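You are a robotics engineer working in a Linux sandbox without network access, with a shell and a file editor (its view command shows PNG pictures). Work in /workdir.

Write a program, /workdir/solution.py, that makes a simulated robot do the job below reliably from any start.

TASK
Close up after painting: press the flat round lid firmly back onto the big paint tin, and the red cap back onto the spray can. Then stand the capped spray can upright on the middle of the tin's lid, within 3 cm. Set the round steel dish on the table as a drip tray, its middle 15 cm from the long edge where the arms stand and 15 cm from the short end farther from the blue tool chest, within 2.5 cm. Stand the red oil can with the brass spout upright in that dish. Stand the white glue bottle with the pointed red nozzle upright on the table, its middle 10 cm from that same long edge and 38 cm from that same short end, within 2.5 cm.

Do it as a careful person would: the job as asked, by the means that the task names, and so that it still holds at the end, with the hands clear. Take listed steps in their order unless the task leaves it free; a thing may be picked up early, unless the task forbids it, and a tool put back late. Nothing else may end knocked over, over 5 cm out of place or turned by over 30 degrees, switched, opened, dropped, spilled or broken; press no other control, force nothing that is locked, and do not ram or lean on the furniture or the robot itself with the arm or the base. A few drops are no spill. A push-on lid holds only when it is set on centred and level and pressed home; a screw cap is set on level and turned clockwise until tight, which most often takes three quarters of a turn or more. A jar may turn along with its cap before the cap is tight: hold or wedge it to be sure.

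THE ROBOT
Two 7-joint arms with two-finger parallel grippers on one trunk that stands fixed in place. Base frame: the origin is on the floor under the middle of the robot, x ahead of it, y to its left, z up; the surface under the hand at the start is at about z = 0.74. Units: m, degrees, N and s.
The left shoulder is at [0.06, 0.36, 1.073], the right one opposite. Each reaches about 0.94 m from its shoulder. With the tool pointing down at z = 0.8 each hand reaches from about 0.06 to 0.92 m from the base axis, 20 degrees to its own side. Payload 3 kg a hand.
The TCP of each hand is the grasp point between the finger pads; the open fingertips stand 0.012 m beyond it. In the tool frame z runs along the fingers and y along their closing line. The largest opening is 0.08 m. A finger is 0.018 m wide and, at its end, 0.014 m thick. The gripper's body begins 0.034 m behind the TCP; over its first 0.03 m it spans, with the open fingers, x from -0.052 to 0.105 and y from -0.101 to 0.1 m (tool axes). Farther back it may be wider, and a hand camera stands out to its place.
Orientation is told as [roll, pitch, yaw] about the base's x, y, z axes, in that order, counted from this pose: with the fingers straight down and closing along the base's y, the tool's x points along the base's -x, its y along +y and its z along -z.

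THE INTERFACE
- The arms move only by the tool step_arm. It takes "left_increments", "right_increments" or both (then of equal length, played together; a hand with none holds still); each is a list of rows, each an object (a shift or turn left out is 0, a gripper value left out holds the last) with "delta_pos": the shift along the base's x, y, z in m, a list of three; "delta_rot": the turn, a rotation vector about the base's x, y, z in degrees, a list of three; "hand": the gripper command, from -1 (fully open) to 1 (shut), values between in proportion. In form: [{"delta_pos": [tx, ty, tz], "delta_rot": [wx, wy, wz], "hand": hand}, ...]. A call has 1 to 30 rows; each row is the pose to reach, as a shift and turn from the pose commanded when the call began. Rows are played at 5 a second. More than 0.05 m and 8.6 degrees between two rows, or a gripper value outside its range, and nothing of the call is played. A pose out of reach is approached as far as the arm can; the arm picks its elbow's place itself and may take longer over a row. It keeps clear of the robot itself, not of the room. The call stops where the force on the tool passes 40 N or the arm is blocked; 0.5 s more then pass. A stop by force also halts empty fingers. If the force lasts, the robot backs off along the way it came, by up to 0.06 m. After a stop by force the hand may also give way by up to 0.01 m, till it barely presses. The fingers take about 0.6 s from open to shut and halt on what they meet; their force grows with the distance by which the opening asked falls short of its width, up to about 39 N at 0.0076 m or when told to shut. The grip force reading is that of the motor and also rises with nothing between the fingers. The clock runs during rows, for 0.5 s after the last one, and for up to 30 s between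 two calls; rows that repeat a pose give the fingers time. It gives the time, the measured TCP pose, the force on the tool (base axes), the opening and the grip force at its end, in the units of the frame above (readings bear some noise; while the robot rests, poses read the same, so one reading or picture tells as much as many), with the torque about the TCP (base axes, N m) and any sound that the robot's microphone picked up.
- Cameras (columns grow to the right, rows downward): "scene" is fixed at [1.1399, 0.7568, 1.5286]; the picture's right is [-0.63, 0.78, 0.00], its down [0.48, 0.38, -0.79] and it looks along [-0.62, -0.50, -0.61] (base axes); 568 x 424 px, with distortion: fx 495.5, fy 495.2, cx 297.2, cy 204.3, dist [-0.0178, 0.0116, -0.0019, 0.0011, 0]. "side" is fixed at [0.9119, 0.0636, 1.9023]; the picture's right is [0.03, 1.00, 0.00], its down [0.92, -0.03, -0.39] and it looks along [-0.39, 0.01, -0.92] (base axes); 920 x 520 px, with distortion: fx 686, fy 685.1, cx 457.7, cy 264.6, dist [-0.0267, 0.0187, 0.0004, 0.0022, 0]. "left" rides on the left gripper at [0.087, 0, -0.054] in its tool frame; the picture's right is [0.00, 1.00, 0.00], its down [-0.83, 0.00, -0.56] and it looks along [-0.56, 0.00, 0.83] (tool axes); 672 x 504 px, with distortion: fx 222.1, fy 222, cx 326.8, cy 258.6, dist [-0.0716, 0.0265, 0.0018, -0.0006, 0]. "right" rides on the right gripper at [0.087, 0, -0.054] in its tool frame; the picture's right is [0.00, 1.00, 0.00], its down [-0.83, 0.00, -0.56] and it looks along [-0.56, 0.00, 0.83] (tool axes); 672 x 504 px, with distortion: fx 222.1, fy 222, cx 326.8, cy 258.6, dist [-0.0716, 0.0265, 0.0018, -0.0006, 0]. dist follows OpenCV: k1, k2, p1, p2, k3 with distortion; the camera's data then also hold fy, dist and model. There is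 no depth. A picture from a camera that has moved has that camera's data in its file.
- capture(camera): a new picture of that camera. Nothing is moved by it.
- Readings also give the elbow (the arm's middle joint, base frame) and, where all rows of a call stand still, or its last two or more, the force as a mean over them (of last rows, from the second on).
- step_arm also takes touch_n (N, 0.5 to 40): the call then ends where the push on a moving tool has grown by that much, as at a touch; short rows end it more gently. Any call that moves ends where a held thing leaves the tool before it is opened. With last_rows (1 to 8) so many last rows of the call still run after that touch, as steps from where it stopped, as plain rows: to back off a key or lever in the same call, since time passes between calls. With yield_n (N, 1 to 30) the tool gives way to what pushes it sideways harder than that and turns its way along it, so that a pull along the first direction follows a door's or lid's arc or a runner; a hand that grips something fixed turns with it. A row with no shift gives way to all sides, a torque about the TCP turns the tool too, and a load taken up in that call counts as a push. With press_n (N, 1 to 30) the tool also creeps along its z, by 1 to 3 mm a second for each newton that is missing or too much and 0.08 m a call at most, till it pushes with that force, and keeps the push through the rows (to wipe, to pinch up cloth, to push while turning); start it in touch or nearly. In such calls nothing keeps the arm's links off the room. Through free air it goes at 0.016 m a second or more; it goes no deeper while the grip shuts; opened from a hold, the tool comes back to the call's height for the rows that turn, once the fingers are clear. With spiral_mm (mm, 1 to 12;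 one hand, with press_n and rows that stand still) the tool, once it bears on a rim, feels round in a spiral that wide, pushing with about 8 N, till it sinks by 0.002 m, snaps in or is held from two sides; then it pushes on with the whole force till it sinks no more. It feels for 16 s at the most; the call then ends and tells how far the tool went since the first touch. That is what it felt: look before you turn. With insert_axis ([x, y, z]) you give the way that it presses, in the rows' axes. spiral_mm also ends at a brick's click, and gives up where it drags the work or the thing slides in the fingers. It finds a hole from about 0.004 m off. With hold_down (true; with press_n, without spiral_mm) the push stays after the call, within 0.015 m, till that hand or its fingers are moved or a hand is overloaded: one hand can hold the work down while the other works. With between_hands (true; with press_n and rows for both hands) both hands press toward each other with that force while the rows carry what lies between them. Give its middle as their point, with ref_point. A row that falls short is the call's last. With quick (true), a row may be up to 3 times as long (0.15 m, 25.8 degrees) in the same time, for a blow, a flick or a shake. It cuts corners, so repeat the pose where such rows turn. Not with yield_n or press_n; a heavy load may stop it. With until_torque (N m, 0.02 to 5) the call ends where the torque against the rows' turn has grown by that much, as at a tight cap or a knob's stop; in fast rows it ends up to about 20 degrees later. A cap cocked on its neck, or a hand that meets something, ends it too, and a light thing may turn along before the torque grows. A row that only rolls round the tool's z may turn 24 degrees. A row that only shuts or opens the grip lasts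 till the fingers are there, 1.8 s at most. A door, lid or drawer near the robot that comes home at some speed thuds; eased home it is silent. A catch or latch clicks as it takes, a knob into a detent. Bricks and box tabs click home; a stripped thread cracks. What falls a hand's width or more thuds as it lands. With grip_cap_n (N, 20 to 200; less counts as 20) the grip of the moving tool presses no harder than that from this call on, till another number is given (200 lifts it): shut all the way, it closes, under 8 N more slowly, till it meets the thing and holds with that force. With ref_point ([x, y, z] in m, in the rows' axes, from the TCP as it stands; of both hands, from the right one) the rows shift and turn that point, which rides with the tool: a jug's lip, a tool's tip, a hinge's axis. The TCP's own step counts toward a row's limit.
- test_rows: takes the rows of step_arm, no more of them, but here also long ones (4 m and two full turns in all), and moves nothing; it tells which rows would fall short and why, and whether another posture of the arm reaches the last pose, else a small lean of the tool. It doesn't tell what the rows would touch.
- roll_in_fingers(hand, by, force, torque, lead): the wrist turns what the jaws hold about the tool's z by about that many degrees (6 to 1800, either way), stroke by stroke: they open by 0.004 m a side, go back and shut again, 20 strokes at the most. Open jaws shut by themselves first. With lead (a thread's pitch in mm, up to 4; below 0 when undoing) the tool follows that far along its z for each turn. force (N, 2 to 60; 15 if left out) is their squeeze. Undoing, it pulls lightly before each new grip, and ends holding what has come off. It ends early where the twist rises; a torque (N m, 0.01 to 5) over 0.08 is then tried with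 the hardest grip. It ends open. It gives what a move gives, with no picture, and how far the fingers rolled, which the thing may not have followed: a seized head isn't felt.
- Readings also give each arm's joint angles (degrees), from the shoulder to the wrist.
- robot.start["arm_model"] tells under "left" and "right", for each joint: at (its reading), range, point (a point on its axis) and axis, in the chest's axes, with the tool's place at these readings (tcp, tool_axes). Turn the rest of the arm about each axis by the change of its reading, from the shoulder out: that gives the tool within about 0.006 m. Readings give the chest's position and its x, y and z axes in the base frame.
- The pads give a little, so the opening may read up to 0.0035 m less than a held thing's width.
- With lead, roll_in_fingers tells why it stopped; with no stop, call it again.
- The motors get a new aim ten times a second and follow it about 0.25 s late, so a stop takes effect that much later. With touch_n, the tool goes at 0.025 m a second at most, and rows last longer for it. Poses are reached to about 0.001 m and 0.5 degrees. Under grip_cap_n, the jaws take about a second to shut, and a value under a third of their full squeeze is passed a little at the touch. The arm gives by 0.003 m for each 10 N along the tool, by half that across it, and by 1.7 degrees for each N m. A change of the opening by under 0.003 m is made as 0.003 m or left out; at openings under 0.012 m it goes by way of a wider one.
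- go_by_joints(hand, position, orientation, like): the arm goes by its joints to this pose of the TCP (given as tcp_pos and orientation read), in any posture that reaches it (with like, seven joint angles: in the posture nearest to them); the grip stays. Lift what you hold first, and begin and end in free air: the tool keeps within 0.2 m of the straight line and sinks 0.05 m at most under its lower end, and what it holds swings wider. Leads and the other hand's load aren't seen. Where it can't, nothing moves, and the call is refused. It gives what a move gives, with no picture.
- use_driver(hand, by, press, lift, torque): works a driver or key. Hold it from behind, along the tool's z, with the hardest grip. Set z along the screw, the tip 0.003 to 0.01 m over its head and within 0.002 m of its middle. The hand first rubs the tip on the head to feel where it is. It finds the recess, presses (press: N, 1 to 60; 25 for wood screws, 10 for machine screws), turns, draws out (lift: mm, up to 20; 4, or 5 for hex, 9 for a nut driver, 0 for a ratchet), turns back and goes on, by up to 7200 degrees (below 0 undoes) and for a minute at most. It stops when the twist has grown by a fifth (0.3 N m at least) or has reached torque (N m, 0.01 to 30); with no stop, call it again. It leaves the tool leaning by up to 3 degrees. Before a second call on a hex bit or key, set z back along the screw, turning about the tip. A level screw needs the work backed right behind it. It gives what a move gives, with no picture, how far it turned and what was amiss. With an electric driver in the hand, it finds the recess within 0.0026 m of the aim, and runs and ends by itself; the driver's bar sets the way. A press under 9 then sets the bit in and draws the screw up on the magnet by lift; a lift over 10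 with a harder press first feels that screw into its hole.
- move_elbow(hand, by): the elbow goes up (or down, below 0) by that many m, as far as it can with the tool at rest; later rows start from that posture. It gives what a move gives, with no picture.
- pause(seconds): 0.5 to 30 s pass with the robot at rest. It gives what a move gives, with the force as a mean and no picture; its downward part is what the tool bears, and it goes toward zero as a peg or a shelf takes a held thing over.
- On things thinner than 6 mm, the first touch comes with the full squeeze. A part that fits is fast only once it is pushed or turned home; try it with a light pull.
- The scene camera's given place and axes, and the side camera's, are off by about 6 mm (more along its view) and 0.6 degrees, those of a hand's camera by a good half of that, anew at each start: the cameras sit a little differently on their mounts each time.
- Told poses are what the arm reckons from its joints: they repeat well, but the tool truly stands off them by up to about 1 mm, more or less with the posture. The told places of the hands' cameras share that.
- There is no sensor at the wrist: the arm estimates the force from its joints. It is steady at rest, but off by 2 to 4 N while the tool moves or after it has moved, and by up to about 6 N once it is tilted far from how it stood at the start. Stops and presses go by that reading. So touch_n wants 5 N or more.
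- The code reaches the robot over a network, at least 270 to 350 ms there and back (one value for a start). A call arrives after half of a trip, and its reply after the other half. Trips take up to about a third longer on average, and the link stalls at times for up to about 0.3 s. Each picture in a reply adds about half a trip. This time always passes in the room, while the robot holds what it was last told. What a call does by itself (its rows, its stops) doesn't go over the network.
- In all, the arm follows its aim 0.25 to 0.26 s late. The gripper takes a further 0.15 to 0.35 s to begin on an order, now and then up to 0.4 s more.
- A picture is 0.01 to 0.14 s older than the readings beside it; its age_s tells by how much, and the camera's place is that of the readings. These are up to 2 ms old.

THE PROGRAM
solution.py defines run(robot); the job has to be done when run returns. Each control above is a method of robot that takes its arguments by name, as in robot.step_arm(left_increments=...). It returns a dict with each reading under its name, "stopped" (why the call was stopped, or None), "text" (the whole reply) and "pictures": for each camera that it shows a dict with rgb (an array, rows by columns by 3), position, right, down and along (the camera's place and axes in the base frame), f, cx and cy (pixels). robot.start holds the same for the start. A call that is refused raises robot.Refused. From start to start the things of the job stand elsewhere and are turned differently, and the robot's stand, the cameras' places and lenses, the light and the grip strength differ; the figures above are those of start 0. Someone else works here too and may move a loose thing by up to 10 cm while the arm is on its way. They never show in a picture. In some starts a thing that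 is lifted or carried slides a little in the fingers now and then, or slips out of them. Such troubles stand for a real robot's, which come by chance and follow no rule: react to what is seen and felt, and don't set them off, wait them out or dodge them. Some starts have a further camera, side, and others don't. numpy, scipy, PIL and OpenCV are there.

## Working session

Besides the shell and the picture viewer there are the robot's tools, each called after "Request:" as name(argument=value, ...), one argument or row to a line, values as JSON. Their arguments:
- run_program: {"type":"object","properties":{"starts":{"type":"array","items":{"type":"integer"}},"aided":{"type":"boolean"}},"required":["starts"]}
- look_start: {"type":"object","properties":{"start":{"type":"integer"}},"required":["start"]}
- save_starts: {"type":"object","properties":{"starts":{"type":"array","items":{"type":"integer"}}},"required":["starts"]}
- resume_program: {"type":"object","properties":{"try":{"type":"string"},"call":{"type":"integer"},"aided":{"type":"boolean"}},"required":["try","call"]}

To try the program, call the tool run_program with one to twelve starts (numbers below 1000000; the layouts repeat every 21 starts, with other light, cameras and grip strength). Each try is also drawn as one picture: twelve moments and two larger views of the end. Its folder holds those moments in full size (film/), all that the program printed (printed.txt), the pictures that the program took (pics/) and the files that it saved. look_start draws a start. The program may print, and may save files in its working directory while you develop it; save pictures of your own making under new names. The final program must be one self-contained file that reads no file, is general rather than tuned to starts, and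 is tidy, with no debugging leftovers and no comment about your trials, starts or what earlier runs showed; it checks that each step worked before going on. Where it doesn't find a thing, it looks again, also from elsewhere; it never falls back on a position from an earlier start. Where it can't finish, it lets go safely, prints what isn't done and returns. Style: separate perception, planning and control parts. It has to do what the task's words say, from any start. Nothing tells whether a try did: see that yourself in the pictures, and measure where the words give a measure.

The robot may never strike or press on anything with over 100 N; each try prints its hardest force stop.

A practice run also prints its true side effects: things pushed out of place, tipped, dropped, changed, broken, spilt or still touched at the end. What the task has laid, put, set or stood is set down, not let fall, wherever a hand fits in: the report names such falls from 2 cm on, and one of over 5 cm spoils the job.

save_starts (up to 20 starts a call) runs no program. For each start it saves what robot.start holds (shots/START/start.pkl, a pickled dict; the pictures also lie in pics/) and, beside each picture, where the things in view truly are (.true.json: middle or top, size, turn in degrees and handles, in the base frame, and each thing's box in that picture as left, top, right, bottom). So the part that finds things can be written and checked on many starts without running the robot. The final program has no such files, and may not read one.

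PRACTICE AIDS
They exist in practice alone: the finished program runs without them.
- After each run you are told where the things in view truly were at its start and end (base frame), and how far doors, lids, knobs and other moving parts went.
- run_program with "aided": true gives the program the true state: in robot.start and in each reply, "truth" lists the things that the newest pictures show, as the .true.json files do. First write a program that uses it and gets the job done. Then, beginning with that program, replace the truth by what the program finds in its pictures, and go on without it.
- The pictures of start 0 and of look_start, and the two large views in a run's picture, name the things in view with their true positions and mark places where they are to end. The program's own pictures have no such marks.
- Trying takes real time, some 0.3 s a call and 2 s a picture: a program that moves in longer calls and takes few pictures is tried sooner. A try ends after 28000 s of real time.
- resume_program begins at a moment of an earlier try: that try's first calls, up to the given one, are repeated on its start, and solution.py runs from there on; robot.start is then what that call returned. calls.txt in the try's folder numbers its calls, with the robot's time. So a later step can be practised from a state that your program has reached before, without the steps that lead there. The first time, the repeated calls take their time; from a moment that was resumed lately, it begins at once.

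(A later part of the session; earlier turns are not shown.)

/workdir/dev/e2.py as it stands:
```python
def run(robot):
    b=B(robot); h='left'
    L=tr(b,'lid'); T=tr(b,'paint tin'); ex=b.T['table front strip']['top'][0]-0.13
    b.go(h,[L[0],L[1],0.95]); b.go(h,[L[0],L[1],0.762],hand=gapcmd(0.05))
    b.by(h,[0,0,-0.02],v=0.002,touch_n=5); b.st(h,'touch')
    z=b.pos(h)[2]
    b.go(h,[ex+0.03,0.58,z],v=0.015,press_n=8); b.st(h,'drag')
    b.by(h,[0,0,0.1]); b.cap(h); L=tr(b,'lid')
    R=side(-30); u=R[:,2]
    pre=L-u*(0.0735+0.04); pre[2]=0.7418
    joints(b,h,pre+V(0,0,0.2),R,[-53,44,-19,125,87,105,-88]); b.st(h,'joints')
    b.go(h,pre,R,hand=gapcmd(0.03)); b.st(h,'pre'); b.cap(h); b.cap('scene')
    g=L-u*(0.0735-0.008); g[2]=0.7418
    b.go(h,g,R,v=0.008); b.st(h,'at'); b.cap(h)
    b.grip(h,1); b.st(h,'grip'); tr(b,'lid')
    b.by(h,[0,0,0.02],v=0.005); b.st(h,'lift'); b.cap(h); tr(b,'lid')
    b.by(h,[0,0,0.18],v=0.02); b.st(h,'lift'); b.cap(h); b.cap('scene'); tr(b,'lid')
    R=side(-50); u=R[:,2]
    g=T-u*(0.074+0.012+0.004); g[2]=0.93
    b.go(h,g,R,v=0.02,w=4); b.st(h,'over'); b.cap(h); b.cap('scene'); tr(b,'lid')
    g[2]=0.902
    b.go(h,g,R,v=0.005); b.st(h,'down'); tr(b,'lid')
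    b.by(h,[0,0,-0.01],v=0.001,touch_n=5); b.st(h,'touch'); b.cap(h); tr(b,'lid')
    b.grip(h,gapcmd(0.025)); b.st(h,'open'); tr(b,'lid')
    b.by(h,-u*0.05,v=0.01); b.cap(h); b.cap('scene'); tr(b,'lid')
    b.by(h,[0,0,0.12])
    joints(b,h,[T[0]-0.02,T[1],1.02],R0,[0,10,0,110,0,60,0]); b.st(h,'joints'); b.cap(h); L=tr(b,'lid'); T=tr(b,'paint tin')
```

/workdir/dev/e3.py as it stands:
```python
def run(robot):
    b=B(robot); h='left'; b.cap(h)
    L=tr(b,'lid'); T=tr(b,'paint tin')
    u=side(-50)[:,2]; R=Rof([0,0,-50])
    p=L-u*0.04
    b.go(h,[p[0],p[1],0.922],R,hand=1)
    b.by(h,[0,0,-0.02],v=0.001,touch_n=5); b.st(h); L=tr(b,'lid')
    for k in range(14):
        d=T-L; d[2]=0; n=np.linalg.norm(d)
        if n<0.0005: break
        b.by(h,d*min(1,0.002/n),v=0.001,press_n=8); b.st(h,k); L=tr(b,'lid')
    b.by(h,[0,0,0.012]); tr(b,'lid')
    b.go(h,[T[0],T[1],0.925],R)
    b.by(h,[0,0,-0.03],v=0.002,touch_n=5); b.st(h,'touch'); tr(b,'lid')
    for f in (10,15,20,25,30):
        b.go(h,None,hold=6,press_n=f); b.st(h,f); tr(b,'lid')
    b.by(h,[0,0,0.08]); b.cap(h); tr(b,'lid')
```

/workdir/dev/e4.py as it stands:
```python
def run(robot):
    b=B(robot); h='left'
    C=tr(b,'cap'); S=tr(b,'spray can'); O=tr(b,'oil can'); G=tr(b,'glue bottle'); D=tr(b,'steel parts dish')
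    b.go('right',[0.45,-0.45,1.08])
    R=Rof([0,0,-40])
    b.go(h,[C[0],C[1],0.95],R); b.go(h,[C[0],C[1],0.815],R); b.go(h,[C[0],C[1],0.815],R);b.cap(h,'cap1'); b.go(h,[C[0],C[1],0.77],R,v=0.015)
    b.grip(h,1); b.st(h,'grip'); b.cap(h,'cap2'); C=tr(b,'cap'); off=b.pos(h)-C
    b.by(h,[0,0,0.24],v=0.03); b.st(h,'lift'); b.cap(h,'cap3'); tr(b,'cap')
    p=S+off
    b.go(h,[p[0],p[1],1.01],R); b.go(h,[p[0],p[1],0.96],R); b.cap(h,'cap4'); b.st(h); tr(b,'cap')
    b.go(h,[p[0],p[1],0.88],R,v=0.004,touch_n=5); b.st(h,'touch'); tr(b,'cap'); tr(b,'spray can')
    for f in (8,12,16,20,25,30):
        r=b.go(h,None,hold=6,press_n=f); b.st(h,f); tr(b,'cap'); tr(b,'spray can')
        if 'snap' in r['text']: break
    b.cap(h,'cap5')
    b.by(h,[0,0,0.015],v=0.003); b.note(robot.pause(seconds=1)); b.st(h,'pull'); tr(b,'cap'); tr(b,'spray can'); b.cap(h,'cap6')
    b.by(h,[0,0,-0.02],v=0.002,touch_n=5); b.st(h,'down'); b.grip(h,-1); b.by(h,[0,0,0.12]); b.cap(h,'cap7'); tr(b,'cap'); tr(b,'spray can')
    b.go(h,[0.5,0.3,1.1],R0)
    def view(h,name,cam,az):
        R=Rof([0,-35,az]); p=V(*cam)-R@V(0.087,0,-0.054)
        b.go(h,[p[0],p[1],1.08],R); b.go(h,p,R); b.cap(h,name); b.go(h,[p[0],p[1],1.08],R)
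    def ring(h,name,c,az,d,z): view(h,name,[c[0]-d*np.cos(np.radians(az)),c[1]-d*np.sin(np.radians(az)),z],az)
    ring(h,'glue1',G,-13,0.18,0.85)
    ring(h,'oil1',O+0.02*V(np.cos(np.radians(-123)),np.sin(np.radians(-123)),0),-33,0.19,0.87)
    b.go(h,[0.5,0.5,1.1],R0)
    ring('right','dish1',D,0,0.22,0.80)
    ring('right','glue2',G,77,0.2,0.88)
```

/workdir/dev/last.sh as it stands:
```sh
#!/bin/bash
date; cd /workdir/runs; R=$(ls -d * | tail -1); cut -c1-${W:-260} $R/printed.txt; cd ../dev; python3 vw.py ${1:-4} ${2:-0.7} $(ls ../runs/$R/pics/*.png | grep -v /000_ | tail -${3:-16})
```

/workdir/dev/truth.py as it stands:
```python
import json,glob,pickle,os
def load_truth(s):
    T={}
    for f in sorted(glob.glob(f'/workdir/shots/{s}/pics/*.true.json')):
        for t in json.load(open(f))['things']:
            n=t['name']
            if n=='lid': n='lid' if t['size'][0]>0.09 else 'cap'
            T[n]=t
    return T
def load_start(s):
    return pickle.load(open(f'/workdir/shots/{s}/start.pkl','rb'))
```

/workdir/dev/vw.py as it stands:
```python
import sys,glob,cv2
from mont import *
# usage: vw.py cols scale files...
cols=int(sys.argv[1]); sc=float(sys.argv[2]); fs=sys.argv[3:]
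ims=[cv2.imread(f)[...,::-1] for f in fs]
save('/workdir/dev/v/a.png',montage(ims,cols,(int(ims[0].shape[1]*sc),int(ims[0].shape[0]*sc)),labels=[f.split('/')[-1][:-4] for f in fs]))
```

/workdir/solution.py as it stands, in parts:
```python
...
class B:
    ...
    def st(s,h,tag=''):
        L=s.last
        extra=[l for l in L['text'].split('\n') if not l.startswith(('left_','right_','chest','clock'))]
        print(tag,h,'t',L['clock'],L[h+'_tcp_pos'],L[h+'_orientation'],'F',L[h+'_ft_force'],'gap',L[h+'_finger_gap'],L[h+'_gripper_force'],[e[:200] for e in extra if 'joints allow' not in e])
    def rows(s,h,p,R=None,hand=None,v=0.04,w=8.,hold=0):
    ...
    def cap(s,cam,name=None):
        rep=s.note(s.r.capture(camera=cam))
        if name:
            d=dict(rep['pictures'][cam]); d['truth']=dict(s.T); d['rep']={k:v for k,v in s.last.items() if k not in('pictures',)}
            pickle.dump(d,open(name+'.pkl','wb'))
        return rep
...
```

```bash
W=150 /workdir/dev/last.sh 4 0.6 12
```

```text
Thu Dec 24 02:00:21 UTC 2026
   TRUE oil can [0.584, -0.021, 0.833] -123.0 0 [0.74, 0.926]
   TRUE glue bottle [0.699, 0.244, 0.827] -103.0 0 [0.74, 0.915]
   TRUE steel parts dish [0.587, -0.3, 0.761] -78.0 0 [0.74, 0.782]
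   TRUE oil can [0.584, -0.021, 0.833] -123.0 0 [0.74, 0.926]
at right t 8.2 [0.578, -0.0299, 0.8971] [-0.1, -0.3, 57.0] F [0.6, -1.2, -0.3] gap 0.045 0.0 []
   TRUE oil can [0.584, -0.021, 0.833] -123.0 0 [0.74, 0.926]
grip right t 9.8 [0.578, -0.03, 0.8973] [0.0, -0.3, 57.0] F [0.8, -1.4, 0.1] gap 0.0086 39.3 []
   TRUE oil can [0.584, -0.021, 0.833] -123.0 0 [0.74, 0.926]
lift right t 12.0 [0.5776, -0.0299, 0.9272] [0.0, 0.0, 57.0] F [0.4, 0.1, -4.8] gap 0.0086 39.1 []
   TRUE oil can [0.583, -0.021, 0.863] -123.0 0 [0.77, 0.956]
   TRUE oil can [0.584, -0.021, 0.862] -123.0 0 [0.769, 0.956]
down right t 17.9 [0.5785, -0.0299, 0.8973] [0.0, 0.0, 57.0] F [0.9, -0.9, -3.5] gap 0.0086 38.9 ["stopped in row 10 (right hand): the force on the to
   TRUE oil can [0.584, -0.021, 0.833] -123.0 0 [0.74, 0.926]
   TRUE oil can [0.584, -0.021, 0.833] -123.0 0 [0.74, 0.926]
   TRUE oil can [0.584, -0.021, 0.833] -123.0 0 [0.74, 0.926]
at right t 28.9 [0.5679, -0.0449, 0.8636] [0.2, -34.5, 56.8] F [0.4, 0.2, 0.5] gap 0.0446 0.1 []
   TRUE oil can [0.584, -0.021, 0.833] -123.0 0 [0.74, 0.926]
grip right t 31.0 [0.568, -0.0451, 0.8636] [0.2, -34.6, 56.8] F [0.7, 0.5, 0.4] gap 0.0385 38.5 []
   TRUE oil can [0.584, -0.021, 0.833] -123.0 0 [0.74, 0.926]
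!! right t 32.2 [0.5672, -0.0449, 0.8761] [0.3, -34.6, 56.7] F [0.7, -0.9, -0.6] gap 0.0119 39.1 ['stopped in row 2 (right hand): the held thing left 
lift right t 32.2 [0.5672, -0.0449, 0.8761] [0.3, -34.6, 56.7] F [0.7, -0.9, -0.6] gap 0.0119 39.1 ['stopped in row 2 (right hand): the held thing lef
   TRUE oil can [0.612, 0.021, 0.833] -124.0 0 [0.74, 0.927]
   TRUE oil can [0.61, 0.021, 0.833] -123.0 0 [0.74, 0.926]
down right t 36.7 [0.5668, -0.0445, 0.8759] [0.2, -34.6, 56.8] F [0.3, -0.1, 0.3] gap 0.0119 39.3 ["stopped in row 2 (right hand): the force on the to
   TRUE oil can [0.61, 0.022, 0.833] -123.0 0 [0.74, 0.926]
   TRUE oil can [0.61, 0.021, 0.833] -123.0 0 [0.74, 0.926]
   TRUE steel parts dish [0.587, -0.3, 0.761] -78.0 0 [0.74, 0.782]
at right t 49.2 [0.5873, -0.2307, 0.7712] [0.1, -0.1, 0.2] F [-0.2, -0.5, -0.7] gap 0.0297 0.0 []
   TRUE steel parts dish [0.587, -0.3, 0.761] -78.0 0 [0.74, 0.782]
grip right t 50.8 [0.5875, -0.2313, 0.7731] [-1.0, -0.1, 0.0] F [-1.2, -1.6, 3.3] gap 0.0077 39.2 []
   TRUE steel parts dish [0.588, -0.298, 0.762] -77.0 1 [0.739, 0.784]
lift right t 53.0 [0.5876, -0.232, 0.8022] [-0.8, -0.1, 0.1] F [0.3, -4.4, 0.1] gap 0.0027 39.4 []
   TRUE steel parts dish [0.588, -0.294, 0.772] -76.0 17 [0.726, 0.819]
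   TRUE steel parts dish [0.591, -0.291, 0.773] -75.0 18 [0.725, 0.821]
down right t 57.5 [0.5894, -0.2286, 0.8028] [-1.0, -0.7, 0.6] F [2.4, 2.9, 2.5] gap 0.0025 39.1 ["stopped in row 3 (right hand): the force on the tool
   TRUE steel parts dish [0.591, -0.29, 0.773] -76.0 18 [0.725, 0.82]
   TRUE steel parts dish [0.591, -0.282, 0.761] -77.0 0 [0.74, 0.782]
   TRUE steel parts dish [0.591, -0.282, 0.761] -77.0 0 [0.74, 0.782]
at right t 69.0 [0.5904, -0.2124, 0.7715] [-14.8, -0.1, 0.0] F [-0.2, -1.0, -1.1] gap 0.0295 0.1 []
   TRUE steel parts dish [0.591, -0.282, 0.761] -77.0 0 [0.74, 0.782]
grip right t 70.7 [0.5913, -0.2133, 0.7734] [-15.9, -0.1, 0.0] F [0.2, -1.5, 2.2] gap 0.0031 39.3 []
   TRUE steel parts dish [0.591, -0.281, 0.762] -77.0 1 [0.739, 0.784]
lift right t 73.0 [0.5909, -0.2126, 0.8012] [-14.5, -0.1, 0.0] F [0.2, -0.4, -4.7] gap 0.0025 39.4 []
   TRUE steel parts dish [0.591, -0.28, 0.785] -77.0 5 [0.757, 0.813]
   TRUE steel parts dish [0.591, -0.28, 0.785] -77.0 4 [0.757, 0.813]
down right t 78.6 [0.5911, -0.2122, 0.7782] [-15.5, -0.2, -0.1] F [0.5, -0.5, -2.1] gap 0.0025 38.6 ["stopped in row 9 (right hand): the force on the 
   TRUE steel parts dish [0.591, -0.28, 0.763] -77.0 3 [0.737, 0.79]
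   TRUE steel parts dish [0.591, -0.278, 0.761] -77.0 0 [0.74, 0.782]
at left t 93.3 [0.6993, 0.2439, 0.8803] [-0.1, -40.1, 9.8] F [-0.9, -2.5, -1.7] gap 0.0599 0.0 []
   TRUE glue bottle [0.699, 0.244, 0.827] -103.0 0 [0.74, 0.915]
grip left t 95.2 [0.6992, 0.244, 0.8804] [0.0, -40.1, 9.7] F [-1.2, -2.6, -1.1] gap 0.029 39.5 []
   TRUE glue bottle [0.699, 0.244, 0.828] -103.0 0 [0.74, 0.915]
lift left t 97.4 [0.699, 0.244, 0.9106] [-0.1, -40.1, 9.8] F [-1.1, -2.8, -4.8] gap 0.029 39.2 []
   TRUE glue bottle [0.699, 0.244, 0.857] -103.0 0 [0.77, 0.945]
   TRUE glue bottle [0.699, 0.244, 0.857] -103.0 0 [0.77, 0.945]
down left t 103.4 [0.6996, 0.2437, 0.8806] [0.0, -39.9, 9.8] F [-1.1, -3.3, -1.2] gap 0.029 39.8 ["stopped in row 11 (left hand): the force on the too
   TRUE glue bottle [0.699, 0.244, 0.828] -103.0 0 [0.74, 0.915]
   TRUE glue bottle [0.699, 0.244, 0.827] -103.0 0 [0.74, 0.915]
   TRUE lid [0.49, 0.34, 0.742] -90.0 0 [0.74, 0.743]
touch left t 112.8 [0.5053, 0.3401, 0.7557] [0.0, 0.0, -0.1] F [-0.8, -1.6, -1.5] gap 0.05 0.0 ["stopped in row 5 (left hand): the force on the tool c
 left t 114.6 [0.5056, 0.3401, 0.7555] [0.0, -0.1, -0.1] F [-3.0, -1.3, 6.2] gap 0.05 0.0 []
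0.005 left t 118.1 [0.4868, 0.3994, 0.7557] [0.0, -0.2, -0.1] F [0.9, -5.6, 8.2] gap 0.05 0.1 []
   TRUE lid [0.474, 0.392, 0.742] -90.0 0 [0.74, 0.743]
0.01 left t 120.3 [0.4667, 0.4596, 0.7556] [0.0, -0.2, -0.1] F [-0.2, -5.2, 8.4] gap 0.0499 0.1 []
   TRUE lid [0.458, 0.439, 0.742] -90.0 0 [0.74, 0.743]
0.015 left t 122.2 [0.4461, 0.5196, 0.7557] [0.0, -0.2, -0.1] F [0.2, -4.2, 6.6] gap 0.0499 0.0 []
   TRUE lid [0.441, 0.487, 0.742] -89.0 0 [0.74, 0.743]
0.01 left t 124.4 [0.4266, 0.5792, 0.7553] [-0.1, -0.2, -0.2] F [1.7, -6.4, 13.6] gap 0.05 0.2 []
   TRUE lid [0.424, 0.536, 0.742] -89.0 0 [0.74, 0.744]
```

View /workdir/dev/v/a.png

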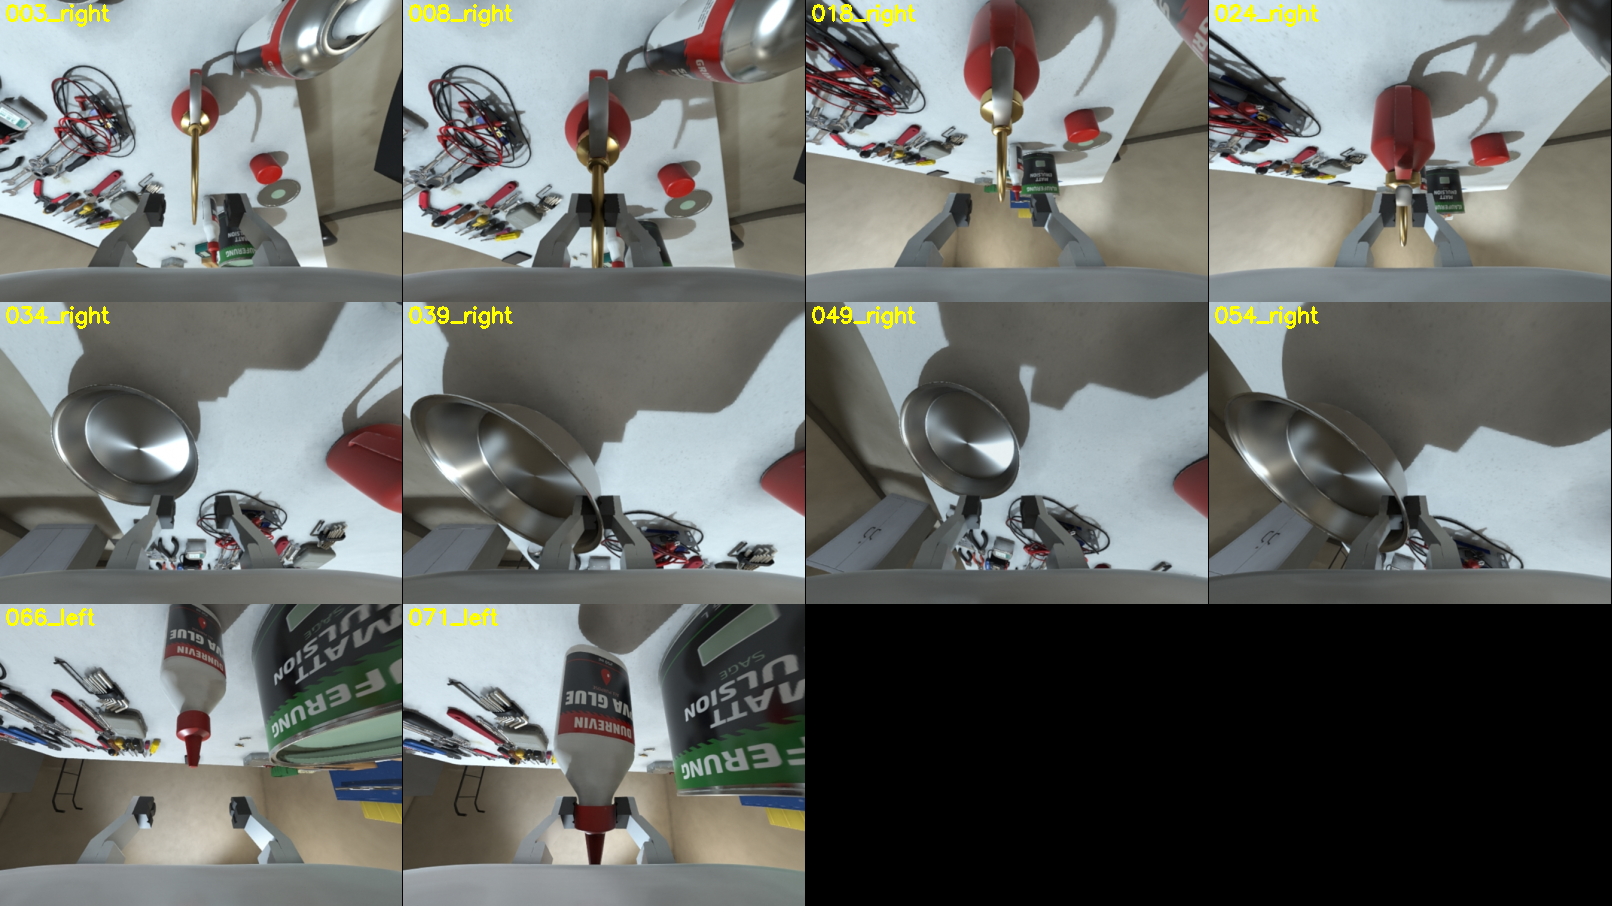

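```bash
mkdir -p /workdir/dev/src && cd /workdir/dev/src && cat > a_shapes.py <<'EOF'
"""Close up after painting.

The file has five parts: the shapes of the things, perception, planning, control, and the job
that ties them together. Lengths are in metres and angles in degrees, in the robot's base frame.

A tool pose is six numbers: x, y, z, a lean (rotation vector about x and y) away from pointing
straight down, and a yaw that follows the lean. A thing that is carried with a constant lean
therefore stays upright.
"""
import itertools
from dataclasses import dataclass, field, replace

import cv2
import numpy as np
from scipy import ndimage
from scipy.optimize import least_squares
from scipy.spatial.transform import Rotation

# ======================================================================================
# Shapes
# ======================================================================================

TABLE_Z = 0.74
UP = np.array([0.0, 0.0, 1.0])
TOOL_DOWN = np.diag([-1.0, 1.0, -1.0])
HANDS = ("left", "right")
FINGERTIP = 0.012
FULL_GAP = 0.08

TIN_RADIUS, TIN_HEIGHT = 0.074, 0.157
LID_RADIUS, LID_HEIGHT = 0.0735, 0.0035
CAP_RADIUS, CAP_HEIGHT = 0.033, 0.051
CAN_RADIUS, CAN_SHOULDER = 0.033, 0.147
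DISH_RADIUS, DISH_HEIGHT, DISH_FLOOR = 0.075, 0.042, 0.014

# Each thing as a stack of drums on its axis: (radius, from height, to height).
DRUMS = {
    "tin": [(TIN_RADIUS, 0.0, TIN_HEIGHT)],
    "lid": [(LID_RADIUS, 0.0, LID_HEIGHT)],
    "cap": [(CAP_RADIUS, 0.0, CAP_HEIGHT)],
    "can": [(CAN_RADIUS, 0.0, 0.155), (0.017, 0.155, 0.179)],
    "dish": [(DISH_RADIUS, 0.0, DISH_HEIGHT)],
    "oil": [(0.039, 0.0, 0.075), (0.03, 0.075, 0.09), (0.02, 0.09, 0.113)],
    "glue": [(0.033, 0.0, 0.11), (0.024, 0.11, 0.125), (0.0145, 0.125, 0.15), (0.006, 0.15, 0.175)],
}
# The oil can's thin parts, as (distance toward the spout's tip, height).
SPOUT = np.array([(0, 0.127), (0.006, 0.143), (0.019, 0.159), (0.04, 0.173), (0.075, 0.182), (0.12, 0.18)])
HANDLE = np.array([(-0.019, 0.104), (-0.055, 0.1), (-0.063, 0.088), (-0.063, 0.028), (-0.039, 0.016)])
LEVER = np.array([(0, 0.122), (-0.03, 0.128), (-0.062, 0.115)])


class Trouble(Exception):
    """A step did not go as planned; the message says what was seen or felt."""


def unit(vector):
    return vector / np.maximum(np.linalg.norm(vector, axis=-1, keepdims=True), 1e-12)


def heading(degrees):
    """The level unit vector at this angle from the base's x."""
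    angle = np.radians(degrees)
    return np.stack([np.cos(angle), np.sin(angle), np.zeros_like(angle)], axis=-1)


def bearing(vector):
    return np.degrees(np.arctan2(vector[..., 1], vector[..., 0]))


def level_distance(a, b):
    return np.linalg.norm(a[..., :2] - b[..., :2], axis=-1)


def turned(rotation_vector):
    return Rotation.from_rotvec(rotation_vector, degrees=True).as_matrix()


def tool_axes(pose):
    """The tool's axes, as columns, for one pose or for rows of poses."""
    angles = np.asarray(pose, float)[..., 3:]
    return turned(angles * UP) @ turned(angles * (1 - UP)) @ TOOL_DOWN


def shifted(pose, shift):
    return pose + np.r_[shift, 0.0, 0.0, 0.0]


def at_height(place, z):
    place = np.array(place, float)
    place[..., 2] = z
    return place


@dataclass(frozen=True, eq=False)
class Thing:
    """Where a thing is: the middle of its foot, and its axes (x toward a spout, z along its axis)."""
    name: str
    foot: np.ndarray
    axes: np.ndarray = field(default_factory=lambda: np.eye(3))

    @property
    def axis(self):
        return self.axes[:, 2]

    @property
    def tilt(self):
        return float(np.degrees(np.arccos(np.clip(self.axes[2, 2], -1, 1))))

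    def point(self, ahead, height):
        return self.foot + np.multiply.outer(ahead, self.axes[:, 0]) + np.multiply.outer(height, self.axis)

    def rods(self):
        """The thing as cylinders: (one end, the other end, radius)."""
        rods = [(self.point(0, low), self.point(0, high), radius) for radius, low, high in DRUMS[self.name]]
        if self.name == "oil":
            for line, radius in ((SPOUT, 0.005), (HANDLE, 0.007), (LEVER, 0.007)):
                ends = self.point(*line.T)
                rods += [(a, b, radius) for a, b in zip(ends, ends[1:])]
        return rods

    def relative_to(self, pose):
        """The thing in the frame of a tool at this pose."""
        axes = tool_axes(pose)
        return Thing(self.name, (self.foot - pose[:3]) @ axes, axes.T @ self.axes)

    def carried_to(self, pose):
        """The inverse of relative_to."""
        axes = tool_axes(pose)
        return Thing(self.name, pose[:3] + axes @ self.foot, axes @ self.axes)


@dataclass(frozen=True, eq=False)
class Table:
    """The corner that the task measures from, and the ways in from the long edge and the short end."""
    corner: np.ndarray
    inward: np.ndarray
    along: np.ndarray

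    def place(self, from_edge, from_end):
        return self.corner + np.multiply.outer(from_edge, self.inward) + np.multiply.outer(from_end, self.along)

    def measure(self, points):
        return (points - self.corner) @ self.inward, (points - self.corner) @ self.along


EOF
cat > c_plan.py <<'EOF'
# ======================================================================================
# Planning
# ======================================================================================

STAND_LOW, STAND_HIGH = np.array([-0.3, -0.51, 0.0]), np.array([0.15, 0.51, 0.745])
CLUTTER_HEIGHT = 0.045
MIN_ELBOW_BEND = 40.0
PINCH_DEPTH = 0.008
LID_OVERHANG = 0.045

# The gripper's body, cameras and wrist as balls in the tool frame: x, y, z, radius.
HAND_BALLS = np.array(
    [(0, y, -0.068, 0.032) for y in np.linspace(-0.072, 0.072, 7)]
    + [(x, y, -0.045, 0.011) for x in (-0.01, 0.01) for y in np.linspace(-0.091, 0.091, 11)]
    + [(0, y, -0.088, 0.016) for y in (-0.088, 0.088)]
    + [(-0.035, 0, -0.062, 0.026), (0.095, 0, -0.066, 0.028), (0.06, 0, -0.09, 0.018)]
    + [(0, 0, z, 0.048) for z in (-0.125, -0.165, -0.205, -0.24)])
# One finger, from its pad outward.
FINGER_BALLS = np.array([(0, 0.008, 0.004, 0.008), (0, 0.01, -0.01, 0.009), (0, 0.015, -0.024, 0.012)])


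class Kinematics:
    """One arm's forward and inverse kinematics, for many poses at a time."""

    def __init__(self, start, hand):
        model = start["arm_model"][hand]
        chest, chest_axes = np.array(start["chest position"]), np.array(start["chest axes"])
        self.rest = np.radians(model["at"])
        self.low, self.high = np.radians(model["range"]).T
        self.points = chest + np.array(model["point"]) @ chest_axes
        self.axes = unit(np.array(model["axis"]) @ chest_axes)
        self.tcp = chest + np.array(model["tcp"]) @ chest_axes
        self.tool = (np.array(model["tool_axes"]) @ chest_axes).T
        self.shoulder = self.points[0]
        self.mirror = np.sign(self.axes[0, 2])

    def forward(self, joints):
        """The TCPs, the tools' axes, and a point on and the direction of each joint's axis."""
        turn, shift = np.tile(np.eye(3), (len(joints), 1, 1)), np.zeros((len(joints), 3))
        points, axes = [], []
        for point, axis, angle in zip(self.points, self.axes, (joints - self.rest).T):
            points.append(turn @ point + shift)
            axes.append(turn @ axis)
            turn = turn @ Rotation.from_rotvec(np.outer(angle, axis)).as_matrix()
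            shift = points[-1] - turn @ point
        return turn @ self.tcp + shift, turn @ self.tool, np.stack(points, 1), np.stack(axes, 1)

    def solve(self, poses):
        """Elbow-up joint angles for the poses, and the degrees left to a limit (below 0: out of reach)."""
        wanted = tool_axes(poses)
        way = bearing(poses[:, :3] - 0.2 * wanted[:, :, 2] - self.shoulder)
        joints = np.tile([0.0, 20.0, 0.0, 110.0, 0.0, 50.0, 0.0], (len(poses), 1))
        joints[:, 0], joints[:, 6] = self.mirror * way, self.mirror * (way - poses[:, 5])
        joints = np.radians(joints)
        for step in range(16):
            lean = min(1.0, step / 7)
            tcp, tool, points, axes = self.forward(joints)
            aim = tool_axes(poses * [1, 1, 1, lean, lean, 1])
            place = poses[:, :3] + 0.2 * (aim - wanted)[:, :, 2]
            twist = Rotation.from_matrix(aim @ tool.transpose(0, 2, 1)).as_rotvec()
            error = np.hstack([place - tcp, 0.3 * twist])
            rates = np.concatenate([np.cross(axes, tcp[:, None] - points), 0.3 * axes], axis=2)
            normal = rates.transpose(0, 2, 1) @ rates + 1e-4 * np.eye(6)
            change = (rates @ np.linalg.solve(normal, error[..., None]))[..., 0]
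            joints += change / np.maximum(1, np.abs(change).max(1, keepdims=True) / 0.5)
        room = np.degrees(np.minimum(joints - self.low, self.high - joints).min(1)) - 4
        room = np.minimum(room, np.degrees(joints[:, 3]) - MIN_ELBOW_BEND)
        return joints, np.where(np.linalg.norm(error, axis=1) < 1e-3, room, -1.0)

    def forearm_balls(self, joints):
        _, _, points, axes = self.forward(joints)
        wrist, run, bulge = points[:, 5], points[:, 3] - points[:, 5], self.mirror * axes[:, 5]
        balls = [(0, 0, 0.055), (0.5, 0.02, 0.055), (0.65, 0, 0.06), (0.8, 0, 0.06), (1, 0, 0.07),
                 (0, 0.08, 0.05), (0.15, 0.085, 0.04), (0.3, 0.07, 0.04)]
        centres = np.stack([wrist + share * run + out * bulge for share, out, _ in balls], axis=1)
        return centres, np.array([radius for _, _, radius in balls])


def load_balls(load):
    """Small balls over the skin of the things in the hand (given in the tool frame)."""
    balls = [np.zeros((0, 4))]
    for thing in load:
        for a, b, radius in thing.rods():
            stations = np.linspace(a, b, 2 + int(np.linalg.norm(b - a) / 0.025))
            if radius > 0.01:
                ring = heading(np.linspace(0, 360, int(radius / 0.004), endpoint=False)) @ thing.axes.T
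                stations, radius = (stations[:, None] + radius * ring).reshape(-1, 3), 0.0
            balls.append(np.c_[stations, np.full(len(stations), radius)])
    return np.vstack(balls)


def outside_distance(*excesses):
    """Signed distance to a shape, from how far points lie beyond each of its square-set faces."""
    excess = np.stack(excesses)
    return np.linalg.norm(np.maximum(excess, 0), axis=0) + np.minimum(excess.max(0), 0)


def rod_distance(points, a, b, radius):
    offset = points - (a + b) / 2
    along = offset @ unit(b - a)
    across = np.sqrt(np.maximum((offset ** 2).sum(-1) - along ** 2, 0))
    return outside_distance(across - radius, np.abs(along) - np.linalg.norm(b - a) / 2)


@dataclass(frozen=True, eq=False)
class Grip:
    """A way to hold a thing: the pose, the opening on the way in, the width held, and a cost."""
    pose: np.ndarray
    opening: float
    width: float
    cost: float = 0.0


@dataclass(frozen=True, eq=False)
class Transfer:
    hand: str
    grip: Grip
    place: np.ndarray


YAWS = np.arange(-270.0, 271.0, 15.0)


def standing_grips(thing, capped):
    """The grips on a thing that stands upright."""
    if thing.name == "dish":
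        return [Grip(np.r_[thing.point(0, 0.032) + 0.0695 * heading(yaw + 90 * side), -19 * side, lean, yaw],
                     0.036, 0.003, abs(lean) / 15)
                for yaw in YAWS for side in (1, -1) for lean in (0,)]
    if thing.name == "oil":
        spout = bearing(thing.axes[:, 0])
        return [Grip(np.r_[thing.point(0.019, 0.159), 0, lean * (-1) ** half_turns, spout + 180 * half_turns],
                     0.05, 0.0085, abs(lean + 5) / 30 + 0.2 * (half_turns % 2))
                for half_turns in range(-2, 3) for lean in (0, -15, -30)]
    if thing.name == "glue":
        return [Grip(np.r_[thing.point(0, 0.1405), 0, -lean, yaw], 0.07, 0.029, abs(lean - 40) / 30)
                for yaw in YAWS for lean in (38, 48, 60)]
    top = CAP_HEIGHT if thing.name == "cap" else CAN_SHOULDER + CAP_HEIGHT
    if thing.name == "can" and not capped:
        return [Grip(np.r_[thing.point(0, 0.141), 0, -lean, yaw], FULL_GAP, 0.065, lean / 30)
                for yaw in YAWS for lean in (50, 60)]
    return [Grip(np.r_[thing.point(0, top - depth), 0, -lean, yaw], FULL_GAP, 0.065, lean / 15)
            for yaw in YAWS for lean, depth in ((0, 0.024), (12, 0.021), (24, 0.018), (36, 0.014))]


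class Planner:
    """Chooses hands, grips and routes that the arms can reach and that keep clear of everything."""

    def __init__(self, start, world):
        self.arms = {hand: Kinematics(start, hand) for hand in HANDS}
        self.world = world

    def survey(self, hand, poses, gap, load=(), ignore=()):
        """For each pose: the joints' room, and the clearance to each obstacle (rows by obstacles)."""
        arm = self.arms[hand]
        joints, room = arm.solve(poses)
        finger = FINGER_BALLS + [0, gap / 2, 0, 0]
        balls = np.vstack([HAND_BALLS, finger, finger * [1, -1, 1, 1], load_balls(load)])
        forearm, forearm_radii = arm.forearm_balls(joints)
        points = np.hstack([poses[:, None, :3] + balls[:, :3] @ tool_axes(poses).transpose(0, 2, 1), forearm])
        radii = np.r_[balls[:, 3], forearm_radii]
        skipped = set(ignore) | {thing.name for thing in load}
        distances = [np.min([rod_distance(points, *rod) for rod in thing.rods()], axis=0)
                     for name, thing in self.world.things.items() if name not in skipped]
        distances.append(outside_distance(*np.moveaxis(np.maximum(STAND_LOW - points, points - STAND_HIGH), -1, 0)))
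        height = points[..., 2] - TABLE_Z
        if self.world.table is not None and "table" not in skipped:
            from_edge, from_end = self.world.table.measure(points)
            distances.append(outside_distance(-from_edge, -from_end, height))
        if "clutter" not in skipped:
            distances.append(outside_distance(self.world.clutter_distance(points), height - CLUTTER_HEIGHT))
        return room, np.stack([(distance - radii).min(1) for distance in distances], axis=1)

    def strain(self, hand, poses, gap, load=(), ignore=(), rises=(0.0, 0.04, 0.09)):
        """A cost for coming down to each pose from above; infinite where that can't be done."""
        cost = np.zeros(len(poses))
        for rise in rises:
            live = np.isfinite(cost)
            if not live.any():
                break
            room, clearance = self.survey(hand, shifted(poses[live], rise * UP), gap, load, ignore)
            clearance = clearance.min(1)
            here = 3 * np.maximum(0, 1 - room / 25) ** 2 + 6 * np.maximum(0, 1 - clearance / 0.04) ** 2
            cost[live] = np.where((room > 0) & (clearance > 0.003), np.maximum(cost[live], here), np.inf)
        return cost

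    def twist(self, hand, poses):
        """A small cost for turning the hand away from where the arm points."""
        return np.abs(poses[:, 5] - bearing(poses[:, :3] - self.arms[hand].shoulder)) / 200

    def best_pose(self, hand, poses, gap, costs=0.0, ignore=(), rises=(0.0, 0.04, 0.09)):
        poses = np.array(poses)
        cost = costs + self.strain(hand, poses, gap, ignore=ignore, rises=rises) + self.twist(hand, poses)
        if not np.isfinite(cost.min()):
            raise Trouble(f"the {hand} hand has no clear pose near {np.round(poses[0, :3], 2)}")
        return poses[np.argmin(cost)]

    def transfer(self, parts, grips, goal, support=(), hands=HANDS, shun=None):
        """The best hand, grip and end pose that stand the parts (the first one's foot) at goal."""
        names = [part.name for part in parts]
        picks = np.array([grip.pose for grip in grips])
        best, best_cost = None, np.inf
        for hand in hands:
            costs = (self.strain(hand, picks, grips[0].opening, ignore=names + ["table"]) + self.twist(hand, picks)
                     + [grip.cost for grip in grips] + level_distance(goal, self.arms[hand].shoulder))
            for index in np.argsort(costs)[:60]:
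                if costs[index] >= best_cost:
                    break
                grip = grips[index]
                load = [part.relative_to(grip.pose) for part in parts]
                turns = np.arange(-180.0, 181.0, 15.0)
                places = grip.pose + np.outer(turns, [0, 0, 0, 0, 0, 1])
                places[:, :3] = goal - tool_axes(places) @ load[0].foot
                cost = (costs[index] + np.abs(turns) / 200 + self.twist(hand, places)
                        + self.strain(hand, places, grip.opening, load, ("table", *support)))
                if shun is not None:
                    cost += np.maximum(0, tool_axes(places) @ load[0].axes[:, 0] @ unit(shun - goal) - 0.3) * 2
                if cost.min() < best_cost:
                    best, best_cost = Transfer(hand, grip, places[np.argmin(cost)]), cost.min()
        if best is None:
            raise Trouble(f"no hand has a clear way to take the {names[0]} to {np.round(goal, 2)}")
        return best

    def route(self, hand, start, goal, gap, load=(), ignore=()):
        """Waypoints from start to goal: up, across (round things or over them) and straight down."""
        span = goal - start
        across = np.r_[unit(np.cross(UP, span[:3] + [1e-6, 0, 0])), 0, 0, 0]
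        vias = [[]] + [[start + np.r_[share * span[:3], turn * span[3:]] + aside * across]
                       for share in (0.25, 0.5, 0.75) for turn in (0, share, 1)
                       for aside in (0, 0.06, -0.06, 0.12, -0.12, 0.2, -0.2)]
        options = []
        for rise in np.r_[0, 0.015, np.arange(0.03, 0.42, 0.03)]:
            z = max(start[2], goal[2]) + rise
            for via in vias:
                path = np.array([start] + [at_height(pose, z) for pose in (start, *via, goal)] + [goal])
                length = np.linalg.norm(np.diff(path[:, :3], axis=0), axis=1).sum()
                options.append((length + 0.1 * len(via) + (rise if load else -rise), path))
        options.sort(key=lambda option: option[0])
        end_room, end_clearance = self.survey(hand, np.array([start, goal]), gap, load, ignore)

        def passable(poses, margin):
            room, clearance = self.survey(hand, poses, gap, load, ignore)
            allowed = [clear - 0.003 + 0.3 * level_distance(poses, end)[:, None]
                       for end, clear in zip((start, goal), end_clearance)]
            clear = (clearance >= np.minimum(margin, np.minimum(*allowed))).all(1)
            return clear & (room > min(0, end_room[0] - 1e-3))

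        for margin in (0.025, 0.012):
            for first in range(0, len(options), 24):
                paths = [path for _, path in options[first:first + 24]]
                probes = np.array([spread(path[1:-1], np.linspace(0, 1, 7)) for path in paths])
                hopeful = passable(probes.reshape(-1, 6), margin).reshape(len(paths), -1).all(1)
                for path in itertools.compress(paths, hopeful):
                    count = 2 + int(path_length(path)[-1] / 0.012)
                    if passable(np.vstack([path, spread(path, np.linspace(0, 1, count))]), margin).all():
                        return path[1:]
        raise Trouble(f"the {hand} hand has no clear route to {np.round(goal[:3], 2)}")

    def lid_pinches(self, hand, middle):
        """Poses that pinch, from the side, the part of the lid that overhangs the long edge."""
        side = self.arms[hand].mirror
        ways = bearing(self.world.table.inward) + side * np.array([20.0, 27.0, 34.0])
        places = at_height(middle, TABLE_Z + LID_HEIGHT / 2) - (LID_RADIUS - PINCH_DEPTH) * heading(ways)
        return np.array([np.r_[place, 90 * side, 0, way - 90 * side] for place, way in zip(places, ways)])

    def lid_ledge(self, hand, lid):
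        """The waypoints along which to slide the lid until it overhangs where the hand can pinch it."""
        table = self.world.table
        from_edge, from_end = table.measure(lid.foot)
        best, best_cost = None, np.inf
        for slide in np.arange(-0.2, 0.45, 0.03):
            ledge = table.place(LID_RADIUS - LID_OVERHANG, from_end + slide)
            pinches = self.lid_pinches(hand, ledge)
            pinches[:, :3] -= 0.05 * tool_axes(pinches)[:, :, 2]
            reach = self.strain(hand, pinches, 0.03, ignore=("lid", "table"), rises=(0, 0.1, 0.2)).min()
            for turn_off in (None, 0.5, 0.0, 1.0):
                via = [] if turn_off is None else [table.place(0.05 if turn_off < 1 else from_edge, from_end + turn_off * slide)]
                path = np.array([lid.foot, *via, ledge])
                trail = np.vstack([np.linspace(a, b, 12) for a, b in zip(path, path[1:])])
                free = self.floor_room(trail, ("lid",)) - LID_RADIUS
                cost = reach + 3 * abs(slide) + 0.2 * len(via) + 300 * max(0, min(0.015, free[0]) - free.min())
                if cost < best_cost:
                    best, best_cost = path[1:], cost
        if best is None:
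            raise Trouble("there is no place along the table's edge where the lid can be pinched")
        return best

    def lid_laying(self, hand, lid_in_hand):
        """The pose that lays the pinched lid on the tin's rim, the lower finger just clear of the wall."""
        side, tin = self.arms[hand].mirror, self.world.things["tin"]
        ways = side * np.arange(-30.0, 121.0, 10.0)
        places = tin.point(0, TIN_HEIGHT + LID_HEIGHT / 2) - (TIN_RADIUS + FINGERTIP + 0.005) * heading(ways)
        poses = np.array([np.r_[place, 90 * side, 0, way - 90 * side] for place, way in zip(places, ways)])
        backed = np.c_[places - 0.04 * heading(ways), poses[:, 3:]]
        cost = (self.strain(hand, poses, 0.03, [lid_in_hand], ("tin", "clutter"), rises=(0, 0.04))
                + self.strain(hand, backed, 0.03, ignore=("tin", "lid", "clutter")) + np.abs(side * ways - 45) / 60)
        if not np.isfinite(cost.min()):
            raise Trouble("the hand has no room to lay the lid on the tin")
        return poses[np.argmin(cost)]

    def floor_room(self, places, ignore):
        """How far places on the table are from whatever else stands there."""
        room = [self.world.clutter_distance(places)]
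        for name, thing in self.world.things.items():
            if name not in ignore:
                room += [level_distance(places, point) - radius
                         for a, b, radius in thing.rods() for point in np.linspace(a, b, 4)]
        return np.min(room, axis=0)


def path_length(path):
    """The running length of a path of poses; a turn counts as the sweep of a point far out on the hand."""
    steps = np.diff(path, axis=0)
    sizes = np.maximum(np.linalg.norm(steps[:, :3], axis=1), np.linalg.norm(steps[:, 3:], axis=1) * 0.0058)
    return np.r_[0, np.cumsum(sizes + 1e-9)]


def spread(path, shares):
    """The poses at these shares of a path's length."""
    lengths = path_length(path)
    return np.stack([np.interp(shares * lengths[-1], lengths, column) for column in np.transpose(path)], axis=1)


EOF
cat > d_control.py <<'EOF'
# ======================================================================================
# Control
# ======================================================================================

MAX_ROWS = 30
BRISK, STEADY, GENTLE, CREEP = 0.045, 0.028, 0.012, 0.002  # metres a row
TOUCH_N = 6.0


class Slipped(Trouble):
    """What the hand held has left it."""


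class Link:
    """The line to the robot: keeps the latest readings, and what was heard."""

    def __init__(self, robot):
        self.robot = robot
        self.readings = robot.start
        self.snaps = 0

    def call(self, control, **arguments):
        try:
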